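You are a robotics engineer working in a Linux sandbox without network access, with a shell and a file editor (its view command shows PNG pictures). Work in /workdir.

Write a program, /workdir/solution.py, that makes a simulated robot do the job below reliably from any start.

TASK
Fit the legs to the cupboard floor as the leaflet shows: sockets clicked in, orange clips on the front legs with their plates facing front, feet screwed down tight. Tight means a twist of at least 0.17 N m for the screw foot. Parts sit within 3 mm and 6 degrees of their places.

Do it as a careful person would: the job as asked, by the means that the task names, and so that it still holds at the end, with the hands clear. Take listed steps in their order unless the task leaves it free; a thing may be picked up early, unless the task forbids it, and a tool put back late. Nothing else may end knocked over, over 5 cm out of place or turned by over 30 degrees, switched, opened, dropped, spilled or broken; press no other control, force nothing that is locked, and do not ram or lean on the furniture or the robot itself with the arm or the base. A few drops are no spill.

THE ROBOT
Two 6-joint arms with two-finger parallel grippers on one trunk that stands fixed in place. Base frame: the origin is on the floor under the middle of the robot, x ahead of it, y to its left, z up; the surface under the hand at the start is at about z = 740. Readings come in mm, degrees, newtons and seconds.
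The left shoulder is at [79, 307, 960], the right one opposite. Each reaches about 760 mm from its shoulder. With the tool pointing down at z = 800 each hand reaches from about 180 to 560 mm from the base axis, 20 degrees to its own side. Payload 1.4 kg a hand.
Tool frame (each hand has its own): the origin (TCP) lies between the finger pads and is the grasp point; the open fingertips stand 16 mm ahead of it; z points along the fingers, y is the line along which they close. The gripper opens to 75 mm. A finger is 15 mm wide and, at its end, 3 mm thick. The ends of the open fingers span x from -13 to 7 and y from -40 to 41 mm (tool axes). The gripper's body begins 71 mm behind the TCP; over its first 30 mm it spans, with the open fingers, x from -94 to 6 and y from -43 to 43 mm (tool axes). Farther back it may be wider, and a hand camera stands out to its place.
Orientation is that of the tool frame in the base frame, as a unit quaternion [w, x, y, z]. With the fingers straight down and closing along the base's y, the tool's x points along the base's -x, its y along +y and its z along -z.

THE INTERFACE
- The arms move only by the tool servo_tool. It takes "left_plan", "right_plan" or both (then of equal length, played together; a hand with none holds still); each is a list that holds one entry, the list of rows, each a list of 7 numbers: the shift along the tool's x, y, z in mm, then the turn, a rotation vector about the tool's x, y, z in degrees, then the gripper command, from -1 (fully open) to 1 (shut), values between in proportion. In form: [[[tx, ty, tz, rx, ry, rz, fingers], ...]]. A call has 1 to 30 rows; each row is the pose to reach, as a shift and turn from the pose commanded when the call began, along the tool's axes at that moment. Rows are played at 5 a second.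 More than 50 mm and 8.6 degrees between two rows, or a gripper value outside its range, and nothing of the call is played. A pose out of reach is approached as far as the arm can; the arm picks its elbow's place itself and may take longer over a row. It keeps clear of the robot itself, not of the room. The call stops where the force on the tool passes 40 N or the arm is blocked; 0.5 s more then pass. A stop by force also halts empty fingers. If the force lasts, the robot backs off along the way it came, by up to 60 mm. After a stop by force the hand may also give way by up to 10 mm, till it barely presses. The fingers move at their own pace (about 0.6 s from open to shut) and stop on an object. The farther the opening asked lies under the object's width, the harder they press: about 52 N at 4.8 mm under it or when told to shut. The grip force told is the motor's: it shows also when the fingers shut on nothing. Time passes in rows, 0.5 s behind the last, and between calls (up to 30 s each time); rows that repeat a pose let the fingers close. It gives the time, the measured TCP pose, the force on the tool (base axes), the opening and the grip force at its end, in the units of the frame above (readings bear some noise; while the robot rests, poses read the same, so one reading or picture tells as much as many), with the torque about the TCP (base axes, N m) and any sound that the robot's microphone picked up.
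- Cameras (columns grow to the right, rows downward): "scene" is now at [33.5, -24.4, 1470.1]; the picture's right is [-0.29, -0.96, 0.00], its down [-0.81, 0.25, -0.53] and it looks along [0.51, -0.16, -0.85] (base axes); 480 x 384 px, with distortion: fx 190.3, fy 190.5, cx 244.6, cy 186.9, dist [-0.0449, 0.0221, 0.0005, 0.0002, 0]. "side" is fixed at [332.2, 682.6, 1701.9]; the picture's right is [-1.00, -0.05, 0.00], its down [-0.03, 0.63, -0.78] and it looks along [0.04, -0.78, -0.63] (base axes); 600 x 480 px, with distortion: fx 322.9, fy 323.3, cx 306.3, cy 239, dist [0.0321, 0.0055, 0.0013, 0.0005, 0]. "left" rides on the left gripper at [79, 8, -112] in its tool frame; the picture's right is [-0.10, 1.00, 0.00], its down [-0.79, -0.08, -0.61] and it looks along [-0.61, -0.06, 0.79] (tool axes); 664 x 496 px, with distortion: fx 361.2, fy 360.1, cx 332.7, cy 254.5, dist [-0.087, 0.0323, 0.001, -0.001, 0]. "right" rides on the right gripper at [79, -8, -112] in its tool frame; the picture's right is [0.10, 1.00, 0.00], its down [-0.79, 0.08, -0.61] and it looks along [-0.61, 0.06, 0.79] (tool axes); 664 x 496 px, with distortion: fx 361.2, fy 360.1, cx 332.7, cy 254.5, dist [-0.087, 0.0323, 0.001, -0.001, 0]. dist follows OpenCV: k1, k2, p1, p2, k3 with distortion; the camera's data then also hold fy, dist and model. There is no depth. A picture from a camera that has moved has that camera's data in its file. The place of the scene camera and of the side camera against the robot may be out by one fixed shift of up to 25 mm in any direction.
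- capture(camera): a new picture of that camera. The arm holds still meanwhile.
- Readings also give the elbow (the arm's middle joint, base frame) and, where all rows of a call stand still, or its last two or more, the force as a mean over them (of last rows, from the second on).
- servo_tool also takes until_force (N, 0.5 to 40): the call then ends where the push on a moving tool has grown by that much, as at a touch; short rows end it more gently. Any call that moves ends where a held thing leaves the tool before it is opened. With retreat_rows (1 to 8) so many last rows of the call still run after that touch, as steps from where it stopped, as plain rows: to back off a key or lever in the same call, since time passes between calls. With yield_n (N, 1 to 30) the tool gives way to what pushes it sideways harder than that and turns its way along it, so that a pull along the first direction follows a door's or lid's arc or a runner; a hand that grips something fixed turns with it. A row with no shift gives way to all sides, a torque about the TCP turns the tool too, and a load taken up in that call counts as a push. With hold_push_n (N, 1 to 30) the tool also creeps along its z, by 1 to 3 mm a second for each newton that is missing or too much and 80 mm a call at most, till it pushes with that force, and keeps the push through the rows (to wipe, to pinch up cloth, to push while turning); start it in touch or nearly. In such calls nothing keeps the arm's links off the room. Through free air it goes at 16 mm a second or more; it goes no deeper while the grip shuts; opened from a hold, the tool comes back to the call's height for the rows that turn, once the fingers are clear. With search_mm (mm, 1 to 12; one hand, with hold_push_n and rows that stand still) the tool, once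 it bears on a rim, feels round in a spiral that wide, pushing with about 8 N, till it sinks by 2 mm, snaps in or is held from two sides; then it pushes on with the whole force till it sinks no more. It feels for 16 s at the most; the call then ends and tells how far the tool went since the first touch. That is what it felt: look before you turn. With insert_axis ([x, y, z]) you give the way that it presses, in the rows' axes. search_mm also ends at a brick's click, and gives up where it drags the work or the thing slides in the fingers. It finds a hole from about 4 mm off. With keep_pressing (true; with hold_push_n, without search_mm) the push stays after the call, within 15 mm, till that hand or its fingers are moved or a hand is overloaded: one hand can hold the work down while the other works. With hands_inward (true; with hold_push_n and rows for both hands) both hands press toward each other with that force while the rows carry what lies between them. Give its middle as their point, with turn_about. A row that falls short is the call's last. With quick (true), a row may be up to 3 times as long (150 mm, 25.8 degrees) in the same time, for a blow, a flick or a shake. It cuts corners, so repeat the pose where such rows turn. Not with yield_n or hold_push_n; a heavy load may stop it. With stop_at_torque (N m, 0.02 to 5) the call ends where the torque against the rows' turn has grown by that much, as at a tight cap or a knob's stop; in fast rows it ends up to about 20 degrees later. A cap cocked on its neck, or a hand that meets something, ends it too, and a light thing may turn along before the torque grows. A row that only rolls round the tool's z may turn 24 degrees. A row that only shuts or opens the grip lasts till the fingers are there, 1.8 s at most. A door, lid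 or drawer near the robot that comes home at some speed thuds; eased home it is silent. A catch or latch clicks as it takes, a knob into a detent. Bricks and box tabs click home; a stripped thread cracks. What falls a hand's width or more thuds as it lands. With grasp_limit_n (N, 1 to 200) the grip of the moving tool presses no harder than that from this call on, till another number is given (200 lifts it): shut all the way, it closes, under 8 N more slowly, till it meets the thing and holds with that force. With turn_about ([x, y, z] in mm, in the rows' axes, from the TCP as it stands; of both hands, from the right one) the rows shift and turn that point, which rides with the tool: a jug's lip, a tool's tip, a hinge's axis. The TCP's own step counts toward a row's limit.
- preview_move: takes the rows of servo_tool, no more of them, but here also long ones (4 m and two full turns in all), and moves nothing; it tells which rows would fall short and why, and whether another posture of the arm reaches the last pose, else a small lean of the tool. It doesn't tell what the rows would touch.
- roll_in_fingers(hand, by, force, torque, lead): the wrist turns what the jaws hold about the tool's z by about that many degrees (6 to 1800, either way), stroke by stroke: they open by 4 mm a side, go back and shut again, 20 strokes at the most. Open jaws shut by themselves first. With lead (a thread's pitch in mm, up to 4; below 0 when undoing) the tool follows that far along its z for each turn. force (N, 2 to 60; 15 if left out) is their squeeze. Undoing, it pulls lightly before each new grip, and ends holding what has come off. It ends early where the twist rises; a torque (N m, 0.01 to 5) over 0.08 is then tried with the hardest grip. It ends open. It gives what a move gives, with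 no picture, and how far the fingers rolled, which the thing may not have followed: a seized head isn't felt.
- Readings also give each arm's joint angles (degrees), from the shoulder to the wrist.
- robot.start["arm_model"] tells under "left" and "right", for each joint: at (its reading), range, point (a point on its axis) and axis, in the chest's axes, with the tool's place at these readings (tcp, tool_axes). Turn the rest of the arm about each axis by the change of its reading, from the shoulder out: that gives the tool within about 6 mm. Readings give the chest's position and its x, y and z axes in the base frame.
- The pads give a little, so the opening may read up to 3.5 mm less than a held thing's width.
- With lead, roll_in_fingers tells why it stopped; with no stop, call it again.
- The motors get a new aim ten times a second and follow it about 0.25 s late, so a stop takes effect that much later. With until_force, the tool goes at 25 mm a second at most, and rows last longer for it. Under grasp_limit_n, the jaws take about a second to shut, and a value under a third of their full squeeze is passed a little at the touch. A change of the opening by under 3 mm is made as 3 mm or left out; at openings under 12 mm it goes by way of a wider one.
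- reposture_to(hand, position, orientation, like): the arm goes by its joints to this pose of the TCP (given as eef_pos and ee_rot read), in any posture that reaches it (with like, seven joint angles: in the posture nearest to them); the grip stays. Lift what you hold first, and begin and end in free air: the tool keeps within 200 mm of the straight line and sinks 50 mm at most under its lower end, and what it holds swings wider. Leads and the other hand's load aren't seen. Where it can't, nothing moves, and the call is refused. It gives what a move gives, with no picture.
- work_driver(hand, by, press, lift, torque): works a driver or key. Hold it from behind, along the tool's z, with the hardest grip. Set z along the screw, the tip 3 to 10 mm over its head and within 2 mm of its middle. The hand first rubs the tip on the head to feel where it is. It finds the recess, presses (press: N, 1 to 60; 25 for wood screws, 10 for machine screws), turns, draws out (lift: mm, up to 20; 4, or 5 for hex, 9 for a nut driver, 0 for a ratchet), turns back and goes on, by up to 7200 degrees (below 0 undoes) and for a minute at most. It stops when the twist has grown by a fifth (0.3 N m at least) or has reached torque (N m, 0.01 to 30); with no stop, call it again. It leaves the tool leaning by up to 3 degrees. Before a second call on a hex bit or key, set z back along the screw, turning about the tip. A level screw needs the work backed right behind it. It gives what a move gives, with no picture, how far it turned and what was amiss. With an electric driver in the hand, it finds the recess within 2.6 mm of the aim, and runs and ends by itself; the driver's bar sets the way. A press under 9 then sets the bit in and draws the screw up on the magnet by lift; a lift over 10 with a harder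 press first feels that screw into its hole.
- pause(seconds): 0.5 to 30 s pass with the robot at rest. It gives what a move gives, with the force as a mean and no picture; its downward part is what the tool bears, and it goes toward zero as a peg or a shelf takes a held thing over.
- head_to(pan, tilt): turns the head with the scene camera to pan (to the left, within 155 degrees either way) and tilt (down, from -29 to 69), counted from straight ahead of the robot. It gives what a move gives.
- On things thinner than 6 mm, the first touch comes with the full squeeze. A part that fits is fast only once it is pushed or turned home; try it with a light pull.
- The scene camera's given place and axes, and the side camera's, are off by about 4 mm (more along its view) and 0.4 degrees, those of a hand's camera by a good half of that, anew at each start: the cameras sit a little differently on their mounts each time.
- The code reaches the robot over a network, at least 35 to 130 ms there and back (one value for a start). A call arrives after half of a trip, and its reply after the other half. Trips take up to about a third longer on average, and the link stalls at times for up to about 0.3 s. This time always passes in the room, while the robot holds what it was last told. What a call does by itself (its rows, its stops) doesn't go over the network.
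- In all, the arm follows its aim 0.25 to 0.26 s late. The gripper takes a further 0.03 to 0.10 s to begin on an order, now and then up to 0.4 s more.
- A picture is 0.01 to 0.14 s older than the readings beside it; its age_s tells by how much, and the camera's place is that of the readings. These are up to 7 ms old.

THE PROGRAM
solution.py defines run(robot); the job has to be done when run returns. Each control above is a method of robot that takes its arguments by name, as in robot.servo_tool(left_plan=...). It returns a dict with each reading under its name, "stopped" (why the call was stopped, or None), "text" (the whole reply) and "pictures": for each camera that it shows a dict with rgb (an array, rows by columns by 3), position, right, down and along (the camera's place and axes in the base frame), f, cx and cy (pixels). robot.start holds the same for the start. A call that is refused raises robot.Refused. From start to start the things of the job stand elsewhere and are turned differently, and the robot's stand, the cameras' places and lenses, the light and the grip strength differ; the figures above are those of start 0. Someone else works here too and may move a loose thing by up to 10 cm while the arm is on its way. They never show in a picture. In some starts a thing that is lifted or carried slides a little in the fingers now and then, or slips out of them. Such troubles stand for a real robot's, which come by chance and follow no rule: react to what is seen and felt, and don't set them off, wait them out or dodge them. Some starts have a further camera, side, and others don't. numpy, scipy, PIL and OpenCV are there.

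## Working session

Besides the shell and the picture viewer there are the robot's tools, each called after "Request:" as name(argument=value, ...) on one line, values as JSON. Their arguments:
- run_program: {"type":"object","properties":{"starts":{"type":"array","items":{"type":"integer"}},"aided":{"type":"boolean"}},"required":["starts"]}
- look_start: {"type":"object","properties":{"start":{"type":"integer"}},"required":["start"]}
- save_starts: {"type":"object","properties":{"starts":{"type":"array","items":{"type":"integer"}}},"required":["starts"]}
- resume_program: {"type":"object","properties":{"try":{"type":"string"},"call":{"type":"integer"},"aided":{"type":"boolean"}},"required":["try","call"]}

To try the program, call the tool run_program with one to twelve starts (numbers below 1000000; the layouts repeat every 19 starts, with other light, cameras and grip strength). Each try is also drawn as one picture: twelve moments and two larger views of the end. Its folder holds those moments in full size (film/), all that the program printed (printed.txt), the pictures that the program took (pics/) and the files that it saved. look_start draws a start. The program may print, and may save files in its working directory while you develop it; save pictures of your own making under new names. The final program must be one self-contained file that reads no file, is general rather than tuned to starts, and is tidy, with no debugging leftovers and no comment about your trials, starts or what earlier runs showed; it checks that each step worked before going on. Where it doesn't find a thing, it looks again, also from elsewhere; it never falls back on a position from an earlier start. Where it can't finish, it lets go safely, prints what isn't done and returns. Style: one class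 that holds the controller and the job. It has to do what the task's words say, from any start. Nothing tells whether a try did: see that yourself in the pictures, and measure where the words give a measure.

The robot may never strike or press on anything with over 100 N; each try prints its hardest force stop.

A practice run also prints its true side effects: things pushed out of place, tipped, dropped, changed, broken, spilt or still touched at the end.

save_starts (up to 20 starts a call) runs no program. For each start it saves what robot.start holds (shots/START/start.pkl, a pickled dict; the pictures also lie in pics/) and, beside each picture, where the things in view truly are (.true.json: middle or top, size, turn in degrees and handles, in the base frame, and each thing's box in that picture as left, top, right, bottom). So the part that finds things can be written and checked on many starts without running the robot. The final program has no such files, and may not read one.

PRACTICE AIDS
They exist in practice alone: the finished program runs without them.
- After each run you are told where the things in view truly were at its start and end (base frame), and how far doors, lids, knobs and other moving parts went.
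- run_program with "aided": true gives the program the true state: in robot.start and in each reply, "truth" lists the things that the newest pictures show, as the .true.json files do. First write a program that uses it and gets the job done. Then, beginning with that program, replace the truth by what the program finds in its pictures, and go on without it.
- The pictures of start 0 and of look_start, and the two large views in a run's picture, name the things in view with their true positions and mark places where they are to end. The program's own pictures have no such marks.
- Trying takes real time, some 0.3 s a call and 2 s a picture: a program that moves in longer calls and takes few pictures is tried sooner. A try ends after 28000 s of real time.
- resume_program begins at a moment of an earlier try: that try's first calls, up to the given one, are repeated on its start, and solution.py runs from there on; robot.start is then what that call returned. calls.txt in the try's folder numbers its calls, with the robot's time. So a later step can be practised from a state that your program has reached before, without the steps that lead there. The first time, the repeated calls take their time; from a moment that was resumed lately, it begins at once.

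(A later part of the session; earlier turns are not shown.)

```bash
cd /workdir; cat src/e_job*
```

```text
    # ------------------------------------------------------------ choosing grasps

    def awkwardness(self, hand, tools, opening, rise, ignore, wanted=12):
        """How hard it is for a hand to come down by rise to each of these tool poses; inf if it can't."""
        room = np.minimum(self.room(hand, tools), self.room(hand, lifted(tools, rise)))
        costs, near = np.full(room.shape, np.inf), room > 2
        if near.any():
            points, tools = gripper_points(opening), tools[near]
            tops = lifted(tools, rise)
            own = np.minimum(self.robot_gap(hand, tools, opening), self.robot_gap(hand, tops, opening))
            gaps = [0.6 * own - 1.5, self.clearance(apply_each(tools, points[points[:, 2] < -10]), ignore)]
            for share in (0, 0.4, 0.8) if np.any(tops[:, 0, 3] > tools[:, 0, 3] + 5) else (0,):
                gaps.append(self.clearance(apply_each(tools + share * (tops - tools), points), ignore, ground=False))
            gap = np.min(gaps, 0)
            sway = np.nan_to_num(arm_joints(hand, tools)[:, 4] - 90)
            cost = 30 / room[near] + np.maximum(wanted - gap, 0) ** 2 / wanted + (sway / 40) ** 2
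            costs[near] = np.where(gap > -3, cost, np.inf)
        return costs

    def blindness(self, hand, tools, point):
        """How badly the robot's shelf hides a point from the camera at each of these tool poses."""
        eyes = (tools @ self.mount[hand])[..., :3, 3]
        return np.clip(6 - shelf_gap(eyes, np.subtract(point, eyes)) / 2, 0, 20)

    def lean_costs(self, hand, point, opening, rise, ignore):
        """Awkwardness of each heading and pitch for a hand whose pads meet at a point."""
        tools = shift(*point) @ LEANS
        costs = self.awkwardness(hand, tools, opening, rise, ignore) + ((PITCHES - 18) / 22) ** 2
        return costs + np.minimum(self.blindness(hand, lifted(tools, rise), point), 5)

    def table_costs(self, part, place):
        kind = part.kind
        return {hand: self.lean_costs(hand, apply(place, [0, 0, kind.grip]), kind.opening, kind.rise, [part])
                for hand in SIDE}

    def corner_costs(self, name, corner):
        kind, ignore = KINDS[name], self.stack(corner) + [p for p in self.loose(name) if self.on_floor(p)]
        point = apply(self.seat(name, corner), [0, 0, kind.grip])
        overhead = 25 * (name == "leg") * (PITCHES < -5)  # held like that, a leg hides its square peg from the camera
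        return {hand: self.lean_costs(hand, point, kind.width + 14, kind.travel + kind.hover, ignore) + overhead
                for hand in SIDE}

    def on_floor(self, part):
        return self.ground_height(part.pose[:3, 3]) > TABLE

    def repeat_costs(self, hand, part, headings):
        """What speaks against headings from which the hand has tried for this part before."""
        earlier = [heading for by, heading, spot in self.tried
                   if by == hand and np.linalg.norm(spot - part.pose[:3, 3]) < 25]
        return 6 * np.exp(-(wrap(np.subtract.outer(headings, earlier)) / 25) ** 2).sum(-1)

    def grip_costs(self, hand, part, place):
        costs = self.repeat_costs(hand, part, HEADINGS)
        if part.name == "clip":  # the fingers have to keep off its plate and its gap
            skew = np.abs(wrap(HEADINGS - yaw_of(place) - 90, 180))
            costs += np.where(skew < 33, (skew / 12) ** 2, np.inf)
        return costs[:, None]

    def pair_up(self, part, start, pick_costs, end, put_costs):
        """The cheapest grasp that serves at both ends, given each hand's costs there."""
        period, ways = part.kind.period or 7.5, []
        steps = {int(round((yaw_of(end) - yaw_of(start) + spin) / 7.5)) for spin in np.arange(0, 360, period)}
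        for hand in SIDE:
            costs = pick_costs[hand] + self.grip_costs(hand, part, start)
            costs += np.min([np.roll(put_costs[hand], -step, 0) for step in steps], 0)
            heading, pitch = np.unravel_index(costs.argmin(), costs.shape)
            ways.append(Record(part=part, hand=hand, lean=LEANS[heading, pitch, :3, :3], cost=costs[heading, pitch],
                               corner=None, place=end))
        return min(ways, key=lambda way: way.cost)

    def free_places(self, part):
        """Places where a part can be stood for a while, the handiest for both arms first."""
        spots = [apply(self.floor(), [x, 5, 0]) for x in (0, -50, 50) if part.name != "foot"]
        grid = box(range(240, 480, 40), range(-280, 281, 40), [TABLE])
        spots += sorted(grid, key=lambda spot: np.hypot(spot[0] - 300, spot[1]))
        places = []
        for spot in spots:
            clear = self.clearance(spot + [[0, 0, 5]], [part], ground=False) > 50
            level = np.all(self.ground_height(spot + circle(45, 0, 12)) == round(spot[2]))
            borne = cv2.pointPolygonTest(self.bench, tuple(spot[:2]), False) > 0
            if clear and level and borne and all(np.linalg.norm(spot - p[:3, 3]) > 45 for p in places):
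                places.append(upright(*spot))
        return places[:10]

    def effort(self, part, corner):
        """Roughly what it takes to pick a part up and to put one on a corner."""
        ends = self.table_costs(part, part.pose), self.corner_costs(part.name, corner)
        return sum(min(60, *(costs[hand].min() for hand in SIDE)) for costs in ends)

    def first_of(self, moves):
        """Which move to make first: an easy one that is not in the way of the others, or that they would hinder."""
        efforts, harm = np.array([self.effort(*move) for move in moves]), np.zeros((len(moves), len(moves)))
        for i, j in itertools.permutations(range(len(moves)), 2):
            part, corner = moves[i]
            place, part.pose, part.corner = part.pose, np.eye(4), corner
            harm[i, j] = self.effort(*moves[j]) - efforts[j]
            part.pose, part.corner = place, None
        on_floor = np.array([self.on_floor(part) for part, _ in moves])
        return np.argmin((harm - harm.T).sum(1) + (efforts / 13) ** 3 - 150 * on_floor)

    def plan(self, name):
        """The next move: a loose part straight to a free corner, or first to a place where it is easier to take."""
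        parts, corners = [p for p in self.loose(name) if not p.kind.tilt], self.open_corners(name)
        picks = [self.table_costs(part, part.pose) for part in parts]
        puts = {corner: self.corner_costs(name, corner) for corner in corners}
        ways = {(index, corner): self.pair_up(part, part.pose, picks[index], self.seat(name, corner), puts[corner])
                for index, part in enumerate(parts) for corner in corners}
        pairings = [list(enumerate(order)) for order in itertools.permutations(corners, len(parts))]
        pairing = min(pairings, key=lambda pairs: sum(min(ways[pair].cost, 40) for pair in pairs))

        index, corner = pairing[self.first_of([(parts[index], corner) for index, corner in pairing])]
        part, best = parts[index], ways[index, corner]
        best.corner = corner
        best.cost += 25 * (name == "leg" and part.pose[0, 3] < SHADE_REACH)  # its peg doesn't show in the shadow
        for place in self.free_places(part) if best.cost > 20 else []:
            there = self.table_costs(part, place)
            for yaw in np.arange(0, part.kind.period or 1, 15):
                rest = place @ upright(0, 0, 0, yaw)
                way = self.pair_up(part, part.pose, picks[index], rest, there)
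                way.cost += 8 + self.pair_up(part, rest, there, self.seat(name, corner), puts[corner]).cost
                best = min(best, way, key=lambda option: option.cost)
        if np.isinf(best.cost):
            self.forget(part, part.pose[:2, 3])
            raise Setback(f"no hand can take a {name} to its corner")
        return best

    def plan_righting(self, part):
        """The grasp across a fallen part and where to turn it toward upright, or else to lay it more handily."""
        kind, spins, ways = part.kind, np.arange(0, 360, part.kind.flats), []
        holds = np.array([tool_pose((0, 0, kind.grip), side, angle) @ shift(*-PAD)
                          for side in (-90, 90) for angle in range(-180, 180, 5)])
        tools, point = part.pose @ pose(turn(2, spins))[:, None] @ holds, apply(part.pose, [0, 0, kind.grip])
        gap = self.clearance(apply_each(tools, np.concatenate(finger_solids(kind.opening))), self.parts)
        either = np.where(gap > -3, np.maximum(2 - gap, 0) ** 2, np.inf)
        either += (lean_of(tools) / 40) ** 2 + (tools[..., 2, 1] / 0.2) ** 2

        def put_costs(hand, turns, tilt):
            puts = turns[:, None] @ resting(kind, tilt) @ holds
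            return self.awkwardness(hand, puts, kind.width + 14, 30, [part], 8) + (lean_of(puts) / 40) ** 2

        for hand in SIDE:
            picks = either + self.awkwardness(hand, tools, kind.opening, kind.rise, [part], 8)
            picks += self.repeat_costs(hand, part, heading_of(tools))
            picks += self.blindness(hand, lifted(tools, kind.rise), point)
            for place in self.free_places(part)[:5] if np.isfinite(picks).any() else []:
                turns = place @ pose(turn(2, HEADINGS[::2]))
                righted, laid = put_costs(hand, turns, kind.righted), put_costs(hand, turns, kind.tilt)
                onward = (laid + righted.min(0)).min(1, keepdims=True)
                for tilt, puts in ((kind.righted, righted), (kind.tilt, laid + np.minimum(onward, 60) + 25)):
                    costs = picks[:, None] + puts
                    spin, yaw, hold = np.unravel_index(costs.argmin(), costs.shape)
                    rests = turns[yaw] @ pose(turn(2, [0, -7.5, 7.5, -15, 15])) @ resting(kind, tilt, -spins[spin])
                    ways.append(Record(hand=hand, lean=tools[spin, hold, :3, :3], cost=costs.min(), rests=rests))
        best = min(ways, key=lambda way: way.cost, default=None)
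        if best is None or np.isinf(best.cost):
            self.forget(part, point[:2])
            raise Setback(f"no hand can stand a fallen {part.name} up")
        return best

    def handiest(self, hand, poses, rise, ignore):
        """Which of these poses of the held part is the handiest."""
        part = self.held[hand]
        costs = self.awkwardness(hand, np.array(poses) @ inverse(part.grasp), part.kind.width + 14, rise, ignore)
        return None if np.isinf(costs.min()) else costs.argmin()

    # ------------------------------------------------------------ taking hold

    def see_part(self, view, part):
        """Corrects a loose part's place from a view. Gives how far it was off, or None if it isn't seen."""
        if shelf_gap(view.camera[:3, 3], self.middle_of(part) - view.camera[:3, 3]) < 0:
            return None
        fit = self.locate(view, part.kind, part.pose, self.mask(view, [part], part), 36, not part.kind.tilt)
        if fit.support < 0.6 or fit.count < 25:
            return None
        moved, spun = np.linalg.norm(fit.moved), abs(wrap(yaw_of(fit.pose) - yaw_of(part.pose), 90))
        part.pose = shift(*fit.moved) @ part.pose if fit.peg_hidden and moved < 7 and spun > 10 else fit.pose
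        return moved

    def see_held(self, view):
        """Corrects how the held part sits in the fingers from a view."""
        part = self.held[view.hand]
        pivot = shift(*apply(inverse(part.grasp), PAD))
        axes, mask = pose(part.grasp[:3, :3].T), self.mask(view, [part], part)

        def place(x):
            change = axes @ from_step(x[:6]) @ inverse(axes) @ upright(0, 0, 0, x[6])
            return part.grasp @ pivot @ change @ inverse(pivot)

        def fit_within(spread, reaches):
            return fit_shape(view, part.kind.shape, lambda x: view.from_tool @ place(x), spread, mask, reaches=reaches)

        fit = fit_within(part.spread, (5, 3, 2.5, 2.5))
        for scale, reaches in ((1, (10, 7, 5, 3, 2.5)), (2, (22, 16, 11, 7, 5, 3, 2.5))):
            if fit.support < 0.88:
                wider = fit_within(np.diag(scale * GRASP_SPREAD) ** 2, reaches)
                fit = wider if wider.support > fit.support + 0.08 else fit
        if fit.support > 0.55:
            part.grasp, part.spread = place(fit.x), fit.covariance + np.diag(0.15 * GRASP_SPREAD) ** 2

    def pick(self, hand, part, lean):
        kind = part.kind
        self.tried.append((hand, heading_of(lean), part.pose[:3, 3]))
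        self.take_turn(hand)
        self.fingers[hand] = 1 - kind.opening / 37.5

        def grip_pose(rise=0.0):
            return lifted(pose(lean, apply(part.pose, [0, 0, kind.grip])) @ shift(*-PAD), rise)

        def hover():
            if np.isinf(self.awkwardness(hand, grip_pose()[None], kind.opening, kind.rise, [part])[0]):
                raise Setback(f"a {part.name} has to be taken another way")
            if not self.travel(hand, grip_pose(kind.rise)):
                raise Setback(f"the way to a {part.name} is blocked")

        for _ in range(3):
            hover()
            moved = self.see_part(self.photograph(hand), part)
            if moved is None:
                view = self.look_at(hand, self.middle_of(part), 240)
                if view is None or self.see_part(view, part) is None:
                    self.forget(part, part.pose[:2, 3])
                    raise Setback(f"a {part.name} is not where it was")
                hover()
            if moved is None or moved < 7:
                break
        self.line(hand, grip_pose(kind.rise))
        if not self.settle(hand, grip_pose(), mm=1.2, degrees=1.5, tries=4, until_force=16):
            raise Setback(f"the fingers did not get round a {part.name}")
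        self.set_fingers(hand, 0, grasp_limit_n=200)
        if not kind.width - 5 < self.opening(hand) < kind.width + 3:
            self.set_fingers(hand, kind.opening)
            self.forget(part, part.pose[:2, 3])
            raise Setback(f"the fingers missed a {part.name}")
        part.grasp, part.spread = inverse(self.tool(hand)) @ part.pose, np.diag(GRASP_SPREAD) ** 2
        part.grasp[1, 3] -= apply(part.grasp, [0, 0, kind.grip])[1]
        self.held[hand] = part
        self.see_held(self.photograph(hand))
        self.line(hand, lifted(self.tool(hand), max(28, kind.travel + 8) if self.on_floor(part) else 28))

    def let_go(self, hand):
        part, self.held[hand] = self.held[hand], None
        self.set_fingers(hand, part.kind.width + 14)

    def rise(self, hand, mm):
        self.line(hand, shift(z=mm) @ self.tool(hand))

    def set_down(self, hand, poses):
        """Puts the held part down in the handiest of these poses. False if the hand can't get to any."""
        part, choice = self.held[hand], self.handiest(hand, poses, 30, [])
        if choice is None or not self.travel(hand, shift(z=25) @ poses[choice] @ inverse(part.grasp)):
            return False
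        view = self.photograph(hand)
        self.see_floor(view)
        self.see_held(view)
        goal = poses[choice] @ inverse(part.grasp)
        self.settle(hand, shift(z=8) @ goal, mm=1.5, tries=3)
        self.line(hand, shift(z=-12) @ goal, 2, until_force=8)
        part.pose = shift(*(self.tool(hand) @ part.grasp - poses[choice])[:2, 3]) @ poses[choice]
        self.let_go(hand)
        self.rise(hand, KINDS[part.name].rise + 10)
        if part.kind.tilt:
            self.forget(part, part.pose[:2, 3])
        else:
            part.kind = KINDS[part.name]
        return True

    def stand_up(self, part):
        way = self.plan_righting(part)
        self.pick(way.hand, part, way.lean)
        if not self.set_down(way.hand, way.rests):
            raise Setback(f"a fallen {part.name} can't be brought to a free place")

    # ------------------------------------------------------------ fitting

    def look(self, hand):
        """Measures the held part and the floor in one view. False if the hand had to go and look for the floor."""
        view = self.photograph(hand)
        self.see_held(view)
        return self.find_floor(view)

    def line_up(self, hand, corner):
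        """Brings the held part over a corner. Gives the turn at which it is to go in."""
        part = self.held[hand]
        kind, above = part.kind, part.kind.travel + part.kind.hover
        spins = np.arange(0, 360, kind.period or 7.5)
        if part.name == "clip":  # screwing the foot on will drag it back, the farther the more the hand leans
            spins = spins + 3 + min(abs(self.plan_strokes(corner).pitch), 30) / 10
        asides = [-0.5 * np.array(CORNERS[corner])] if part.name == "leg" else []  # a leg hides its own socket
        for aside in asides + [(0, 0)] * 4:
            seat = self.seat(part.name, corner)
            choice = self.handiest(hand, [seat @ upright(0, 0, 0, spin) for spin in spins], above, self.stack(corner))
            if choice is None:
                break
            goal = upright(*aside, above, spins[choice])
            if self.travel(hand, seat @ goal @ inverse(part.grasp)) and self.look(hand):
                if np.linalg.norm(self.held_offset(hand, corner) - [0, 0, above]) < 7:
                    return spins[choice]
        raise Setback(f"the {part.name} can't be brought over its corner")

    def held_offset(self, hand, corner):
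        part = self.held[hand]
        return (inverse(self.seat(part.name, corner)) @ self.tool(hand) @ part.grasp)[:3, 3]

    def insert(self, hand, corner):
        """Pushes the held part home at a corner, trying again to one side where it meets the rim."""
        part, spin = self.held[hand], self.line_up(hand, corner)
        kind, home = part.kind, THREAD_START * (part.name == "foot")

        def goal(x, y, z):
            return self.seat(part.name, corner) @ upright(x, y, z, spin) @ inverse(part.grasp)

        odds, rims = 1 / (1 + np.sum(PECKS ** 2, 1) / 2.5) ** 2.5, [kind.travel]
        for attempt in range(15):
            if attempt % 3 == 0:
                self.settle(hand, goal(0, 0, kind.travel + 5), part.grasp[:3, 3], mm=1.0, tries=4)
                if not self.look(hand):
                    spin = self.line_up(hand, corner)
            aim = PECKS[(catch_chance(PECKS[:, None] - PECKS, kind.slack, 0.4) @ odds).argmax()]
            self.settle(hand, goal(*aim, kind.travel + 2), part.grasp[:3, 3], mm=0.5)
            tried, clicks = self.held_offset(hand, corner)[:2], self.clicks
            for push in (kind.push, kind.push + 8):
                self.line(hand, goal(*aim, home - 24), 3, until_force=push)
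                self.loosen_floor(0.4, 0.15)
                *aim, height = self.held_offset(hand, corner)
                if self.clicks > clicks if part.name == "socket" else height < home + 2.5:
                    return self.leave_fitted(hand, corner, spin)
                if height > np.median(rims) - 3:
                    rims.append(height)
                    break
            odds *= 1 - 0.85 * catch_chance(PECKS - tried, kind.slack, 0.25)
            self.rise(hand, kind.travel + 4 - height)
        raise Setback(f"the {part.name} would not go in")

    def leave_fitted(self, hand, corner, spin):
        """Lets go of a part at its corner and checks by eye that it sits right."""
        part = self.held[hand]
        kind, home = KINDS[part.name], THREAD_START * (part.name == "foot")
        yaw = wrap(yaw_of(inverse(self.floor()) @ self.tool(hand) @ part.grasp), kind.period) if kind.period else 0
        part.kind, part.corner, part.pose = kind, corner, upright(0, 0, home, yaw)
        self.let_go(hand)
        self.rise(hand, 12 if part.name == "foot" else kind.travel + 20)
        view = self.photograph(hand)
        self.see_floor(view)
        self.inspect(view, part)
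        askew = part.name == "clip" and abs(yaw_of(part.pose) - spin) > 2 + 0.5 * self.setbacks
        if part.name == "socket":
            part.pose = np.eye(4)
        elif part.pose[2, 3] > home + 4 or askew:
            part.pose, part.corner = self.pose_of(part), None
            raise Setback(f"the {part.name} does not sit right")
        part.done = part.name != "foot"

    def inspect(self, view, part):
        """Measures the height and turn of a part at its corner. False if it can't be made out."""
        base = view.from_world @ self.pose_of(part)
        spread = np.diag([0.7, 0.7, 4, 0.5, 0.5, 6 if part.kind.period else 0.01]) ** 2
        mask = view.robot if part.name == "foot" else self.mask(view, [part], part)
        fits = [fit_shape(view, part.kind.shape, lambda x: base @ from_step(x), spread, mask, reaches=reaches)
                for reaches in ((5, 3, 2.5, 2.5), (16, 11, 7, 5, 3, 2.5))]
        fit = fits[int(fits[1].support > fits[0].support + 0.08)]
        if fit.support < 0.6 or fit.count < 30:
            return False
        part.pose = part.pose @ upright(0, 0, fit.x[2], fit.x[5])
        return True

    # ------------------------------------------------------------ screwing

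    def plan_strokes(self, corner):
        """The hand, pitch and range of headings that turn a corner's foot with the longest easy stroke."""
        tools = shift(*apply(self.seat("foot", corner), [0, 0, KINDS["foot"].grip])) @ LEANS
        plans = []
        for hand in SIDE:
            costs = self.awkwardness(hand, tools, 68, THREAD_START + 22, self.stack(corner))
            for pitch, first in itertools.product(range(len(PITCHES)), range(len(HEADINGS))):
                worst = np.maximum.accumulate(np.roll(costs[:, pitch], -first)[:21])
                merits = 40 * np.log(np.arange(21) + 1e-3) - 3 * worst - abs(PITCHES[pitch])
                steps = merits.argmax()
                plans.append(Record(merit=merits[steps], hand=hand, pitch=PITCHES[pitch],
                                    end=HEADINGS[first], start=HEADINGS[first] + 7.5 * steps))
        best = max(plans, key=lambda plan: plan.merit)
        if np.isinf(best.merit) or best.start == best.end:
            raise Setback("no hand can turn a foot")
        return best

    def screw(self, part):
        """Turns a foot down its thread, stroke by stroke, till it is tight."""
        plan = self.plan_strokes(part.corner)
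        hand, grip = plan.hand, KINDS["foot"].grip

        def at(heading, rise=0.0):
            return tool_pose(apply(self.pose_of(part), [0, 0, grip + rise]), heading, plan.pitch) @ shift(*-PAD)

        def heading_now():
            middle = (plan.start + plan.end) / 2
            return middle + wrap(heading_of(self.tool(hand)) - middle)

        def swing(end, step, lead, **options):
            start, origin = heading_now(), inverse(self.reading(hand))
            headings = np.linspace(start, end, int(abs(end - start) / step) + 2)[1:]
            joints = [self.joints_for(hand, at(h, lead * (h - start) / 360)) for h in headings]
            rows = [to_step(origin @ arm_frames(hand, j)[-1]) for j in joints if not np.isnan(j).any()]
            stopped = self.servo(hand, rows or [np.zeros(6)], **options)["stopped"]
            return stopped, start - heading_now()

        self.take_turn(hand)
        self.fingers[hand] = 1 - 68 / 37.5
        if not (self.travel(hand, at(plan.start, 22)) and self.find_floor(self.photograph(hand))):
            raise Setback("the hand did not get over a foot")
        self.line(hand, at(plan.start, 22))
        turned, stops = 0.0, 0
        while turned < 2600 and stops < 6 and not part.done:
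            self.settle(hand, at(plan.start), mm=1.5, degrees=2, tries=2)
            view = self.photograph(hand)
            self.loosen_floor(0.5, 0.2)
            if not any([self.see_floor(view), self.inspect(view, part)]):
                raise Setback("a foot can't be made out")
            self.settle(hand, at(plan.start), mm=1.0, degrees=2, tries=3)
            last = stops > 0 and part.pose[2, 3] < 2.5
            self.set_fingers(hand, 0, grasp_limit_n=22 if last else 18)
            if not 45 < self.opening(hand) < 53:
                self.set_fingers(hand, 68)
                raise Setback("the fingers missed a foot")
            if last:
                stopped, angle = swing(max(plan.end, plan.start - 40), 2, 0, stop_at_torque=0.3)
                part.done = bool(stopped)
            else:
                stopped, angle = swing(plan.end, 7.5, THREAD_PITCH, stop_at_torque=0.2)
            stops = stops + 1 if stopped else 0
            turned += max(angle, 10)
            part.pose = shift(z=max(part.pose[2, 3] - THREAD_PITCH * angle / 360, 0))
            self.set_fingers(hand, 68)
            if not part.done:
                swing(plan.start, 14, 0, quick=True)
        self.rise(hand, 30)
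        if not part.done:
            raise Setback("a foot did not come tight")

    # ------------------------------------------------------------ the job

    def fit_next(self, name):
        unturned = [p for p in self.parts if p.name == "foot" and p.corner is not None and not p.done]
        if unturned:
            return self.screw(unturned[0])
        if self.missing(name):
            self.search(name)
        if not self.loose(name):
            raise Setback(f"a {name} can't be found")
        for part in self.loose(name):
            if part.kind.tilt and (self.on_floor(part) or all(p.kind.tilt for p in self.loose(name))):
                return self.stand_up(part)
        way = self.plan(name)
        self.pick(way.hand, way.part, way.lean)
        if way.corner is not None:
            self.insert(way.hand, way.corner)
            if name == "foot":
                self.screw(way.part)
        else:
            spins = np.arange(0, 360, KINDS[name].period or 7.5)
            if not self.set_down(way.hand, [way.place @ upright(0, 0, 0, spin) for spin in spins]):
                raise Setback(f"the {name} can't be brought to a free place")

    def free_hands(self):
        """Lifts the hands off the work and puts down whatever they still hold."""
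        for hand in SIDE:
            part = self.held[hand]
            if self.tool(hand)[2, 3] < FLOOR_TOP + 140:
                self.rise(hand, 28)
            if part is not None:
                rests = pose(turn(2, HEADINGS)) @ resting(part.kind, part.kind.tilt, part.kind.spin)
                if not any(self.set_down(hand, place @ rests) for place in self.free_places(part)):
                    self.line(hand, shift(z=TABLE - self.tool(hand)[2, 3]) @ self.tool(hand), 4, until_force=8)
                    self.let_go(hand)
                    self.forget(part, self.tool(hand)[:2, 3])
                    self.rise(hand, 60)

    def fit_all(self, name):
        """Fits all parts of a name, starting afresh after each setback. False if it has to give up."""
        self.setbacks, troubled = 0, False
        for _ in range(30):
            if not self.open_corners(name) or self.setbacks >= 10:
                break
            try:
                if troubled:
                    self.free_hands()
                troubled = False
                self.fit_next(name)
            except Setback as setback:
                print(f"Trying again: {setback}.")
                self.setbacks, troubled = self.setbacks + 1, True
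        return not self.open_corners(name)

    def run(self):
        try:
            if self.survey():
                all(self.fit_all(name) for name in KINDS)
            self.free_hands()
            for hand in SIDE:
                self.park(hand)
        except Setback as setback:
            print(f"Stopping: {setback}.")
        left = [f"{len(self.open_corners(name))} x {name}" for name in KINDS if self.open_corners(name)]
        print("Not done: " + ", ".join(left) if left else "All legs are fitted.")
```

```bash
cd /workdir; cat runs/032_start201/log.txt | cut -c1-330 | sed -n 148,260p | grep -v "^   held"
```

```text
  #165 t=248.5 servo r {'until_force': 22} F [-0.7, -1.0, 1.5] Tz 0.03 w 36.5 49.5 | stopped in row 13 (right hand): the force on the tool changed by as much as was asked; the commanded pose now lies on the row's line, as far along as the tool got
  PUSH 22 rel [30.2 14.3  9.9] yaw 0.6 tilt 7.4 snap # 165
   settle True [ 1.  -0.1  0.1] [ 0.1 -0.3  0.2] rel [ 1.5 -0.1 12.1] yaw -0.2 tilt 0.3 # 172
  #173 t=257.1 servo r {'until_force': 22} F [-3.4, -2.2, 4.3] Tz -0.02 w 36.5 50.4 | stopped in row 9 (right hand): the force on the tool changed by as much as was asked; the commanded pose now lies on the row's line, as far along as the tool got
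  PUSH 22 rel [2.9 1.  5.8] yaw 0.3 tilt 0.8 snap # 173
  #174 t=259.3 servo r {'until_force': 30} F [-2.1, -2.3, 4.5] Tz 0.04 w 36.5 50.1 | stopped in row 8 (right hand): the force on the tool changed by as much as was asked; the commanded pose now lies on the row's line, as far along as the tool got
  PUSH 30 rel [3.3 1.7 5.6] yaw 0.4 tilt 0.4 snap # 174
   settle True [0.5 0.9 0.6] [ 0.1 -0.3  0.1] rel [ 0.4  0.9 12.6] yaw -0.1 tilt 0.3 # 181
  #182 t=268.5 servo r {'until_force': 22} F [-3.7, -2.5, 2.3] Tz 0.08 w 36.5 49.8 | stopped in row 13 (right hand): the force on the tool changed by as much as was asked; the commanded pose now lies on the row's line, as far along as the tool got
  PUSH 22 rel [26.  13.7  9.7] yaw 0.3 tilt 6.8 snap # 182
   settle True [-0.7 -0.1 -0.6] [ 0.2 -0.1 -0.2] rel [-0.6 -0.1 14.4] yaw 0.1 tilt 0.3 # 187
   measure p46 r sup 0.89 n 406 surprise 8.7 [-5.1 -3.5  1.  -0.   0.  -1.4]
   measure p46 r sup 0.96 n 364 surprise 2.2 [-5.4 -3.5  1.  -0.  -0.  -1.4]
   measure p46 r sup 0.90 n 406 surprise 2.2 [-5.4 -3.5  0.9 -0.  -0.  -1.4]
   measure p46 r sup 0.96 n 364 surprise 2.2 [-5.4 -3.5  1.  -0.  -0.  -1.4]
   measure p46 r sup 0.90 n 406 surprise 2.2 [-5.4 -3.5  0.9 -0.  -0.  -1.4]
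   settle True [-0.1 -0.3 -0. ] [-0.2  0.   0.1] rel [-0.6 -1.  12. ] yaw 0.1 tilt 0.2 # 193
  #194 t=280.9 servo r {'until_force': 22} F [-3.2, -2.9, 14.1] Tz 0.09 w 36.5 50.3 | 
  PUSH 22 rel [25.4 12.3  4.5] yaw 0.5 tilt 6.8 snap # 194
  #195 t=283.5 servo r {'until_force': 30} F [0.3, -0.7, 18.2] Tz 0.04 w 36.8 50.1 | 
  PUSH 30 rel [49.1 24.6 -4.5] yaw 0.1 tilt 6.8 snap # 195
   settle False [0.4 1.4 0.6] [-0.1 -0.3  0.1] rel [-0.5  1.9 12.6] yaw -0.0 tilt 0.3 # 202
  #203 t=294.0 servo r {'until_force': 22} F [-3.3, -1.8, 13.4] Tz 0.03 w 36.8 50.2 | 
  PUSH 22 rel [18.4 11.1 -3.6] yaw 0.2 tilt 5.3 snap # 203
  #204 t=296.0 servo r {'until_force': 30} F [-5.7, -3.1, 19.3] Tz 0.04 w 36.8 49.7 | 
  PUSH 30 rel [32.9 18.4 -8.8] yaw 0.5 tilt 3.8 snap # 204
   settle False [-1.5  0.9 -0.1] [-0.3  0.2  0.2] rel [-1.2 -0.  11.9] yaw 0.1 tilt 0.4 # 211
  #212 t=305.3 servo r {'until_force': 22} F [-4.4, -3.0, 12.0] Tz 0.05 w 36.8 49.8 | 
  PUSH 22 rel [17.9  6.9 -5.8] yaw 0.3 tilt 4.2 snap # 212
  #213 t=307.4 servo r {'until_force': 30} F [-3.9, -2.7, 19.1] Tz 0.05 w 36.8 49.8 | 
  PUSH 30 rel [31.5 14.5 -8.6] yaw 0.1 tilt 4.2 snap # 213
   settle True [-1.7  0.1 -1.4] [-0.3  0.2  0.3] rel [-2.   0.4 13.6] yaw 0.0 tilt 0.5 # 218
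   measure p47 r sup 0.08 n 362 surprise 1.3 [ 0.7 -1.3 -0.6 -0.1  0.1  0.1]
   measure p47 r sup 0.14 n 326 surprise 3.8 [11.   4.6  6.1  1.7 -0.  -3.1]
   measure p47 r sup 0.13 n 310 surprise 3.9 [10.8  5.3  6.   1.6 -0.3 -3.9]
   measure p47 r sup 0.19 n 337 surprise 5.2 [-13.5   2.5  -5.   -1.4   0.    7.1]
   measure p47 r sup 0.16 n 370 surprise 5.1 [-14.2   2.9  -5.2  -1.4  -0.    6.7]
   measure p48 r sup 0.07 n 475 surprise 1.4 [-0.4 -1.5 -2.  -0.2  0.2 -0.2]
   measure p48 r sup 0.25 n 448 surprise 5.9 [ -8.5 -18.5  -0.1  -0.7   0.6  -7.8]
   measure p48 r sup 0.28 n 452 surprise 6.2 [ -9.8 -18.8   0.   -0.2   0.5  -8. ]
   measure p48 r sup 0.43 n 344 surprise 9.4 [-42.2   7.6 -35.6   1.    6.   -4.1]
   measure p48 r sup 0.38 n 362 surprise 8.9 [-42.2   7.9 -35.2   0.5   5.8  -4.2]
   measure p48 r sup 0.72 n 247 surprise 0.9 [ 7.  -4.2  0.2  0.  -0.  -3. ]
   measure p48 r sup 0.65 n 278 surprise 0.9 [ 7.  -4.2  0.3  0.  -0.  -3. ]
   measure p48 r sup 0.69 n 252 surprise 4.8 [  7.3  25.4   0.2   0.1  -0.  -18. ]
   measure p48 r sup 0.62 n 283 surprise 4.8 [  7.3  25.4   0.2   0.1  -0.  -18. ]
   measure p48 r sup 1.00 n 340 surprise 0.7 [-1.9  2.2  0.5  0.1 -0.1  2.1]
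   measure p48 r sup 0.99 n 366 surprise 0.7 [-1.9  2.2  0.6  0.1 -0.1  2.1]
   measure p48 r sup 0.63 n 292 surprise 0.9 [-0.7 -6.   0.2  0.  -0.  -3. ]
   measure p48 r sup 0.55 n 321 surprise 0.9 [ 0.1 -6.   0.2  0.1 -0.  -3. ]
   measure p48 r sup 0.05 n 310 surprise 2.5 [ 2.3 12.7  2.2  0.  -0.4  2.7]
   measure p48 r sup 0.07 n 286 surprise 1.2 [ 6.8 12.9  0.5  0.  -0.1  2.5]
   measure p49 r sup 0.99 n 269 surprise 1.6 [-0.4 -1.5  0.7  0.   0.2 -0.1]
   settle True [ 0.7 -0.3  1.5] [ 0.1 -0.4 -0.2] rel [ 1.5 -1.7 13.5] yaw 0.1 tilt 0.4 # 230
  #231 t=330.4 servo r {'until_force': 22} F [-5.5, 3.6, 33.5] Tz 0.07 w 35.9 50.1 | 
  PUSH 22 rel [ -2.9 -22.6  -5.3] yaw 1.2 tilt 6.5 snap # 231
  #232 t=331.8 servo r {'until_force': 30} F [-6.0, -3.9, 10.7] Tz 0.04 w 35.9 50.3 | stops so far: 1, the hardest at 45 N stopped in row 5 (right hand): the force on the tool passed its limit at 45 N (the readings are from after the stop); the commanded pose is now the measured one
  PUSH 30 rel [ -1.9 -34.2   4.1] yaw 1.3 tilt 8.1 snap # 232
  #233 t=332.6 servo r {} F [1.1, 2.1, 2.8] Tz 0.04 w 35.9 50.0 | stops so far: 1, the hardest at 45 N
  #234 t=333.9 servo r {} F [-6.9, -7.1, 0.7] Tz 0.02 w 35.9 50.2 | stops so far: 1, the hardest at 45 N
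  #235 t=334.8 servo r {} F [-5.6, -5.6, 1.2] Tz -0.04 w 35.9 49.8 | stops so far: 1, the hardest at 45 N
  #236 t=335.6 servo r {} F [-1.0, -0.8, 1.1] Tz 0.01 w 35.9 50.2 | stops so far: 1, the hardest at 45 N
  #237 t=336.6 servo r {} F [-6.9, -6.8, 0.8] Tz -0.02 w 35.9 50.6 | stops so far: 1, the hardest at 45 N
  #238 t=337.4 servo r {} F [3.8, 3.4, -0.8] Tz 0.0 w 35.9 50.1 | stops so far: 1, the hardest at 45 N
  #239 t=338.2 servo r {} F [-2.6, -4.0, 0.3] Tz 0.03 w 35.9 50.0 | stops so far: 1, the hardest at 45 N
   settle True [0.9 0.6 1.2] [-0.3 -0.1 -0. ] rel [ 1.4 -0.2 13.2] yaw 0.2 tilt 0.2 # 239
  #240 t=341.3 servo r {'until_force': 22} F [-5.2, -4.2, 3.0] Tz -0.03 w 35.9 50.0 | stops so far: 1, the hardest at 45 N stopped in row 12 (right hand): the force on the tool changed by as much as was asked; the commanded pose now lies on the row's line, as far along as the tool got
  PUSH 22 rel [ 3.1 -6.1  4. ] yaw 0.7 tilt 3.1 snap # 240
  #241 t=344.0 servo r {'until_force': 30} F [-6.2, 6.0, 29.0] Tz 0.19 w 35.9 49.8 | stops so far: 1, the hardest at 45 N
  PUSH 30 rel [ 2.4 -9.3 -2.4] yaw 0.8 tilt 2.6 snap # 241
  #242 t=345.0 servo r {} F [-3.4, 1.5, 11.3] Tz 0.08 w 35.7 50.1 | stops so far: 1, the hardest at 45 N
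  #243 t=346.0 servo r {} F [-4.3, -4.7, 2.1] Tz -0.02 w 35.7 49.4 | stops so far: 1, the hardest at 45 N
  #244 t=346.8 servo r {} F [3.9, 3.8, -1.0] Tz 0.03 w 35.7 49.8 | stops so far: 1, the hardest at 45 N
  #245 t=347.8 servo r {} F [-7.4, -7.3, 1.7] Tz 0.02 w 35.7 50.5 | stops so far: 1, the hardest at 45 N
  #246 t=348.7 servo r {} F [2.7, 2.6, -0.9] Tz 0.0 w 35.7 50.1 | stops so far: 1, the hardest at 45 N
  #247 t=349.5 servo r {} F [-4.1, -4.9, -0.4] Tz 0.0 w 35.7 49.8 | stops so far: 1, the hardest at 45 N
  #248 t=350.3 servo r {} F [4.8, 3.2, -0.9] Tz 0.01 w 35.7 50.0 | stops so far: 1, the hardest at 45 N
   settle True [-0.9 -0.9 -1. ] [ 0.  -0.2 -0.2] rel [-1.3 -2.7 11.1] yaw 0.2 tilt 0.3 # 248
  #249 t=353.3 servo r {'until_force': 22} F [-1.9, 0.0, 3.5] Tz 0.01 w 35.7 49.8 | stops so far: 1, the hardest at 45 N stopped in row 12 (right hand): the force on the tool changed by as much as was asked; the commanded pose now lies on the row's line, as far along as the tool got
  PUSH 22 rel [ 1.3 -6.   4. ] yaw 0.7 tilt 2.8 snap # 249
  #250 t=355.9 servo r {'until_force': 30} F [-7.3, 6.2, 27.3] Tz 0.2 w 35.7 50.2 | stops so far: 1, the hardest at 45 N
  PUSH 30 rel [ 0.4 -9.1 -2.5] yaw 1.1 tilt 2.8 snap # 250
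  #251 t=356.9 servo r {} F [-0.4, 6.8, 13.6] Tz 0.11 w 35.7 50.6 | stops so far: 1, the hardest at 45 N
  #252 t=358.0 servo r {} F [-1.5, -0.1, -0.1] Tz 0.02 w 35.7 49.4 | stops so far: 1, the hardest at 45 N
  #253 t=358.9 servo r {} F [4.2, 3.8, -1.1] Tz 0.03 w 35.7 49.8 | stops so far: 1, the hardest at 45 N
  #254 t=359.7 servo r {} F [4.4, 4.8, -1.4] Tz 0.05 w 35.7 50.3 | stops so far: 1, the hardest at 45 N
   settle True [-0.4  0.4 -0.7] [ 0.2 -0.  -0.2] rel [-0.5  0.3 14.3] yaw 0.0 tilt 0.2 # 254
   measure p50 r sup 0.99 n 178 surprise 2.6 [-0.7  1.2  1.1 -0.1  0.   0.4]
  #256 t=360.7 servo r {} F [-4.2, -5.3, 0.0] Tz 0.0 w 35.7 49.4 | stops so far: 1, the hardest at 45 N
  #257 t=361.5 servo r {} F [2.7, 1.6, 0.2] Tz 0.05 w 35.7 50.5 | stops so far: 1, the hardest at 45 N
  #258 t=362.4 servo r {} F [6.9, 6.3, -1.8] Tz 0.02 w 35.7 50.3 | stops so far: 1, the hardest at 45 N
  #259 t=363.2 servo r {} F [-6.0, -5.9, 1.4] Tz -0.01 w 35.7 50.1 | stops so far: 1, the hardest at 45 N
  #260 t=364.0 servo r {} F [7.7, 7.9, -2.6] Tz 0.0 w 35.7 50.5 | stops so far: 1, the hardest at 45 N
  #261 t=364.8 servo r {} F [-2.7, -3.7, -0.1] Tz 0.03 w 35.7 49.4 | stops so far: 1, the hardest at 45 N
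   settle False [1.3 0.7 1.7] [-0.3  0.1  0.3] rel [-0.2  1.3 13.7] yaw 0.0 tilt 0.4 # 261
  #262 t=368.1 servo r {'until_force': 22} F [1.0, 3.2, 4.2] Tz 0.02 w 35.7 49.8 | stops so far: 1, the hardest at 45 N stopped in row 13 (right hand): the force on the tool changed by as much as was asked; the commanded pose now lies on the row's line, as far along as the tool got
  PUSH 22 rel [ 2.8 -4.8  2.8] yaw 0.8 tilt 3.4 snap # 262
  #263 t=370.8 servo r {'until_force': 30} F [1.2, 5.7, 5.7] Tz 0.02 w 35.7 49.7 | stops so far: 1, the hardest at 45 N stopped in row 9 (right hand): the force on the tool changed by as much as was asked; the commanded pose now lies on the row's line, as far along as the tool got
  PUSH 30 rel [ 3.1 -8.6  2.7] yaw 1.2 tilt 3.5 snap # 263
  #264 t=371.6 servo r {} F [7.1, 7.0, -2.5] Tz 0.0 w 35.7 50.1 | stops so far: 1, the hardest at 45 N
  #265 t=372.6 servo r {} F [5.8, 4.9, -2.4] Tz -0.02 w 35.7 50.4 | stops so far: 1, the hardest at 45 N
  #266 t=373.4 servo r {} F [3.4, 3.3, 0.2] Tz 0.0 w 35.7 49.9 | stops so far: 1, the hardest at 45 N
  #267 t=374.2 servo r {} F [-3.6, -2.3, -0.3] Tz -0.01 w 35.7 50.2 | stops so far: 1, the hardest at 45 N
   settle True [0.3 0.1 0.1] [ 0.1  0.1 -0.1] rel [ 0.3 -1.1 12.1] yaw 0.0 tilt 0.1 # 267
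  #268 t=377.5 servo r {'until_force': 22} F [-2.3, -1.0, 2.9] Tz -0.03 w 35.7 50.1 | stops so far: 1, the hardest at 45 N stopped in row 13 (right hand): the force on the tool changed by as much as was asked; the commanded pose now lies on the row's line, as far along as the tool got
  PUSH 22 rel [ 3.3 -5.8  3. ] yaw 0.9 tilt 3.2 snap # 268
  #269 t=379.9 servo r {'until_force': 30} F [-7.4, 6.8, 26.8] Tz 0.2 w 35.7 50.2 | stops so far: 1, the hardest at 45 N
  PUSH 30 rel [ 1.6 -8.8 -3.3] yaw 1.3 tilt 2.7 snap # 269
  #270 t=380.9 servo r {} F [-1.9, 5.5, 13.5] Tz 0.16 w 35.7 49.6 | stops so far: 1, the hardest at 45 N
```

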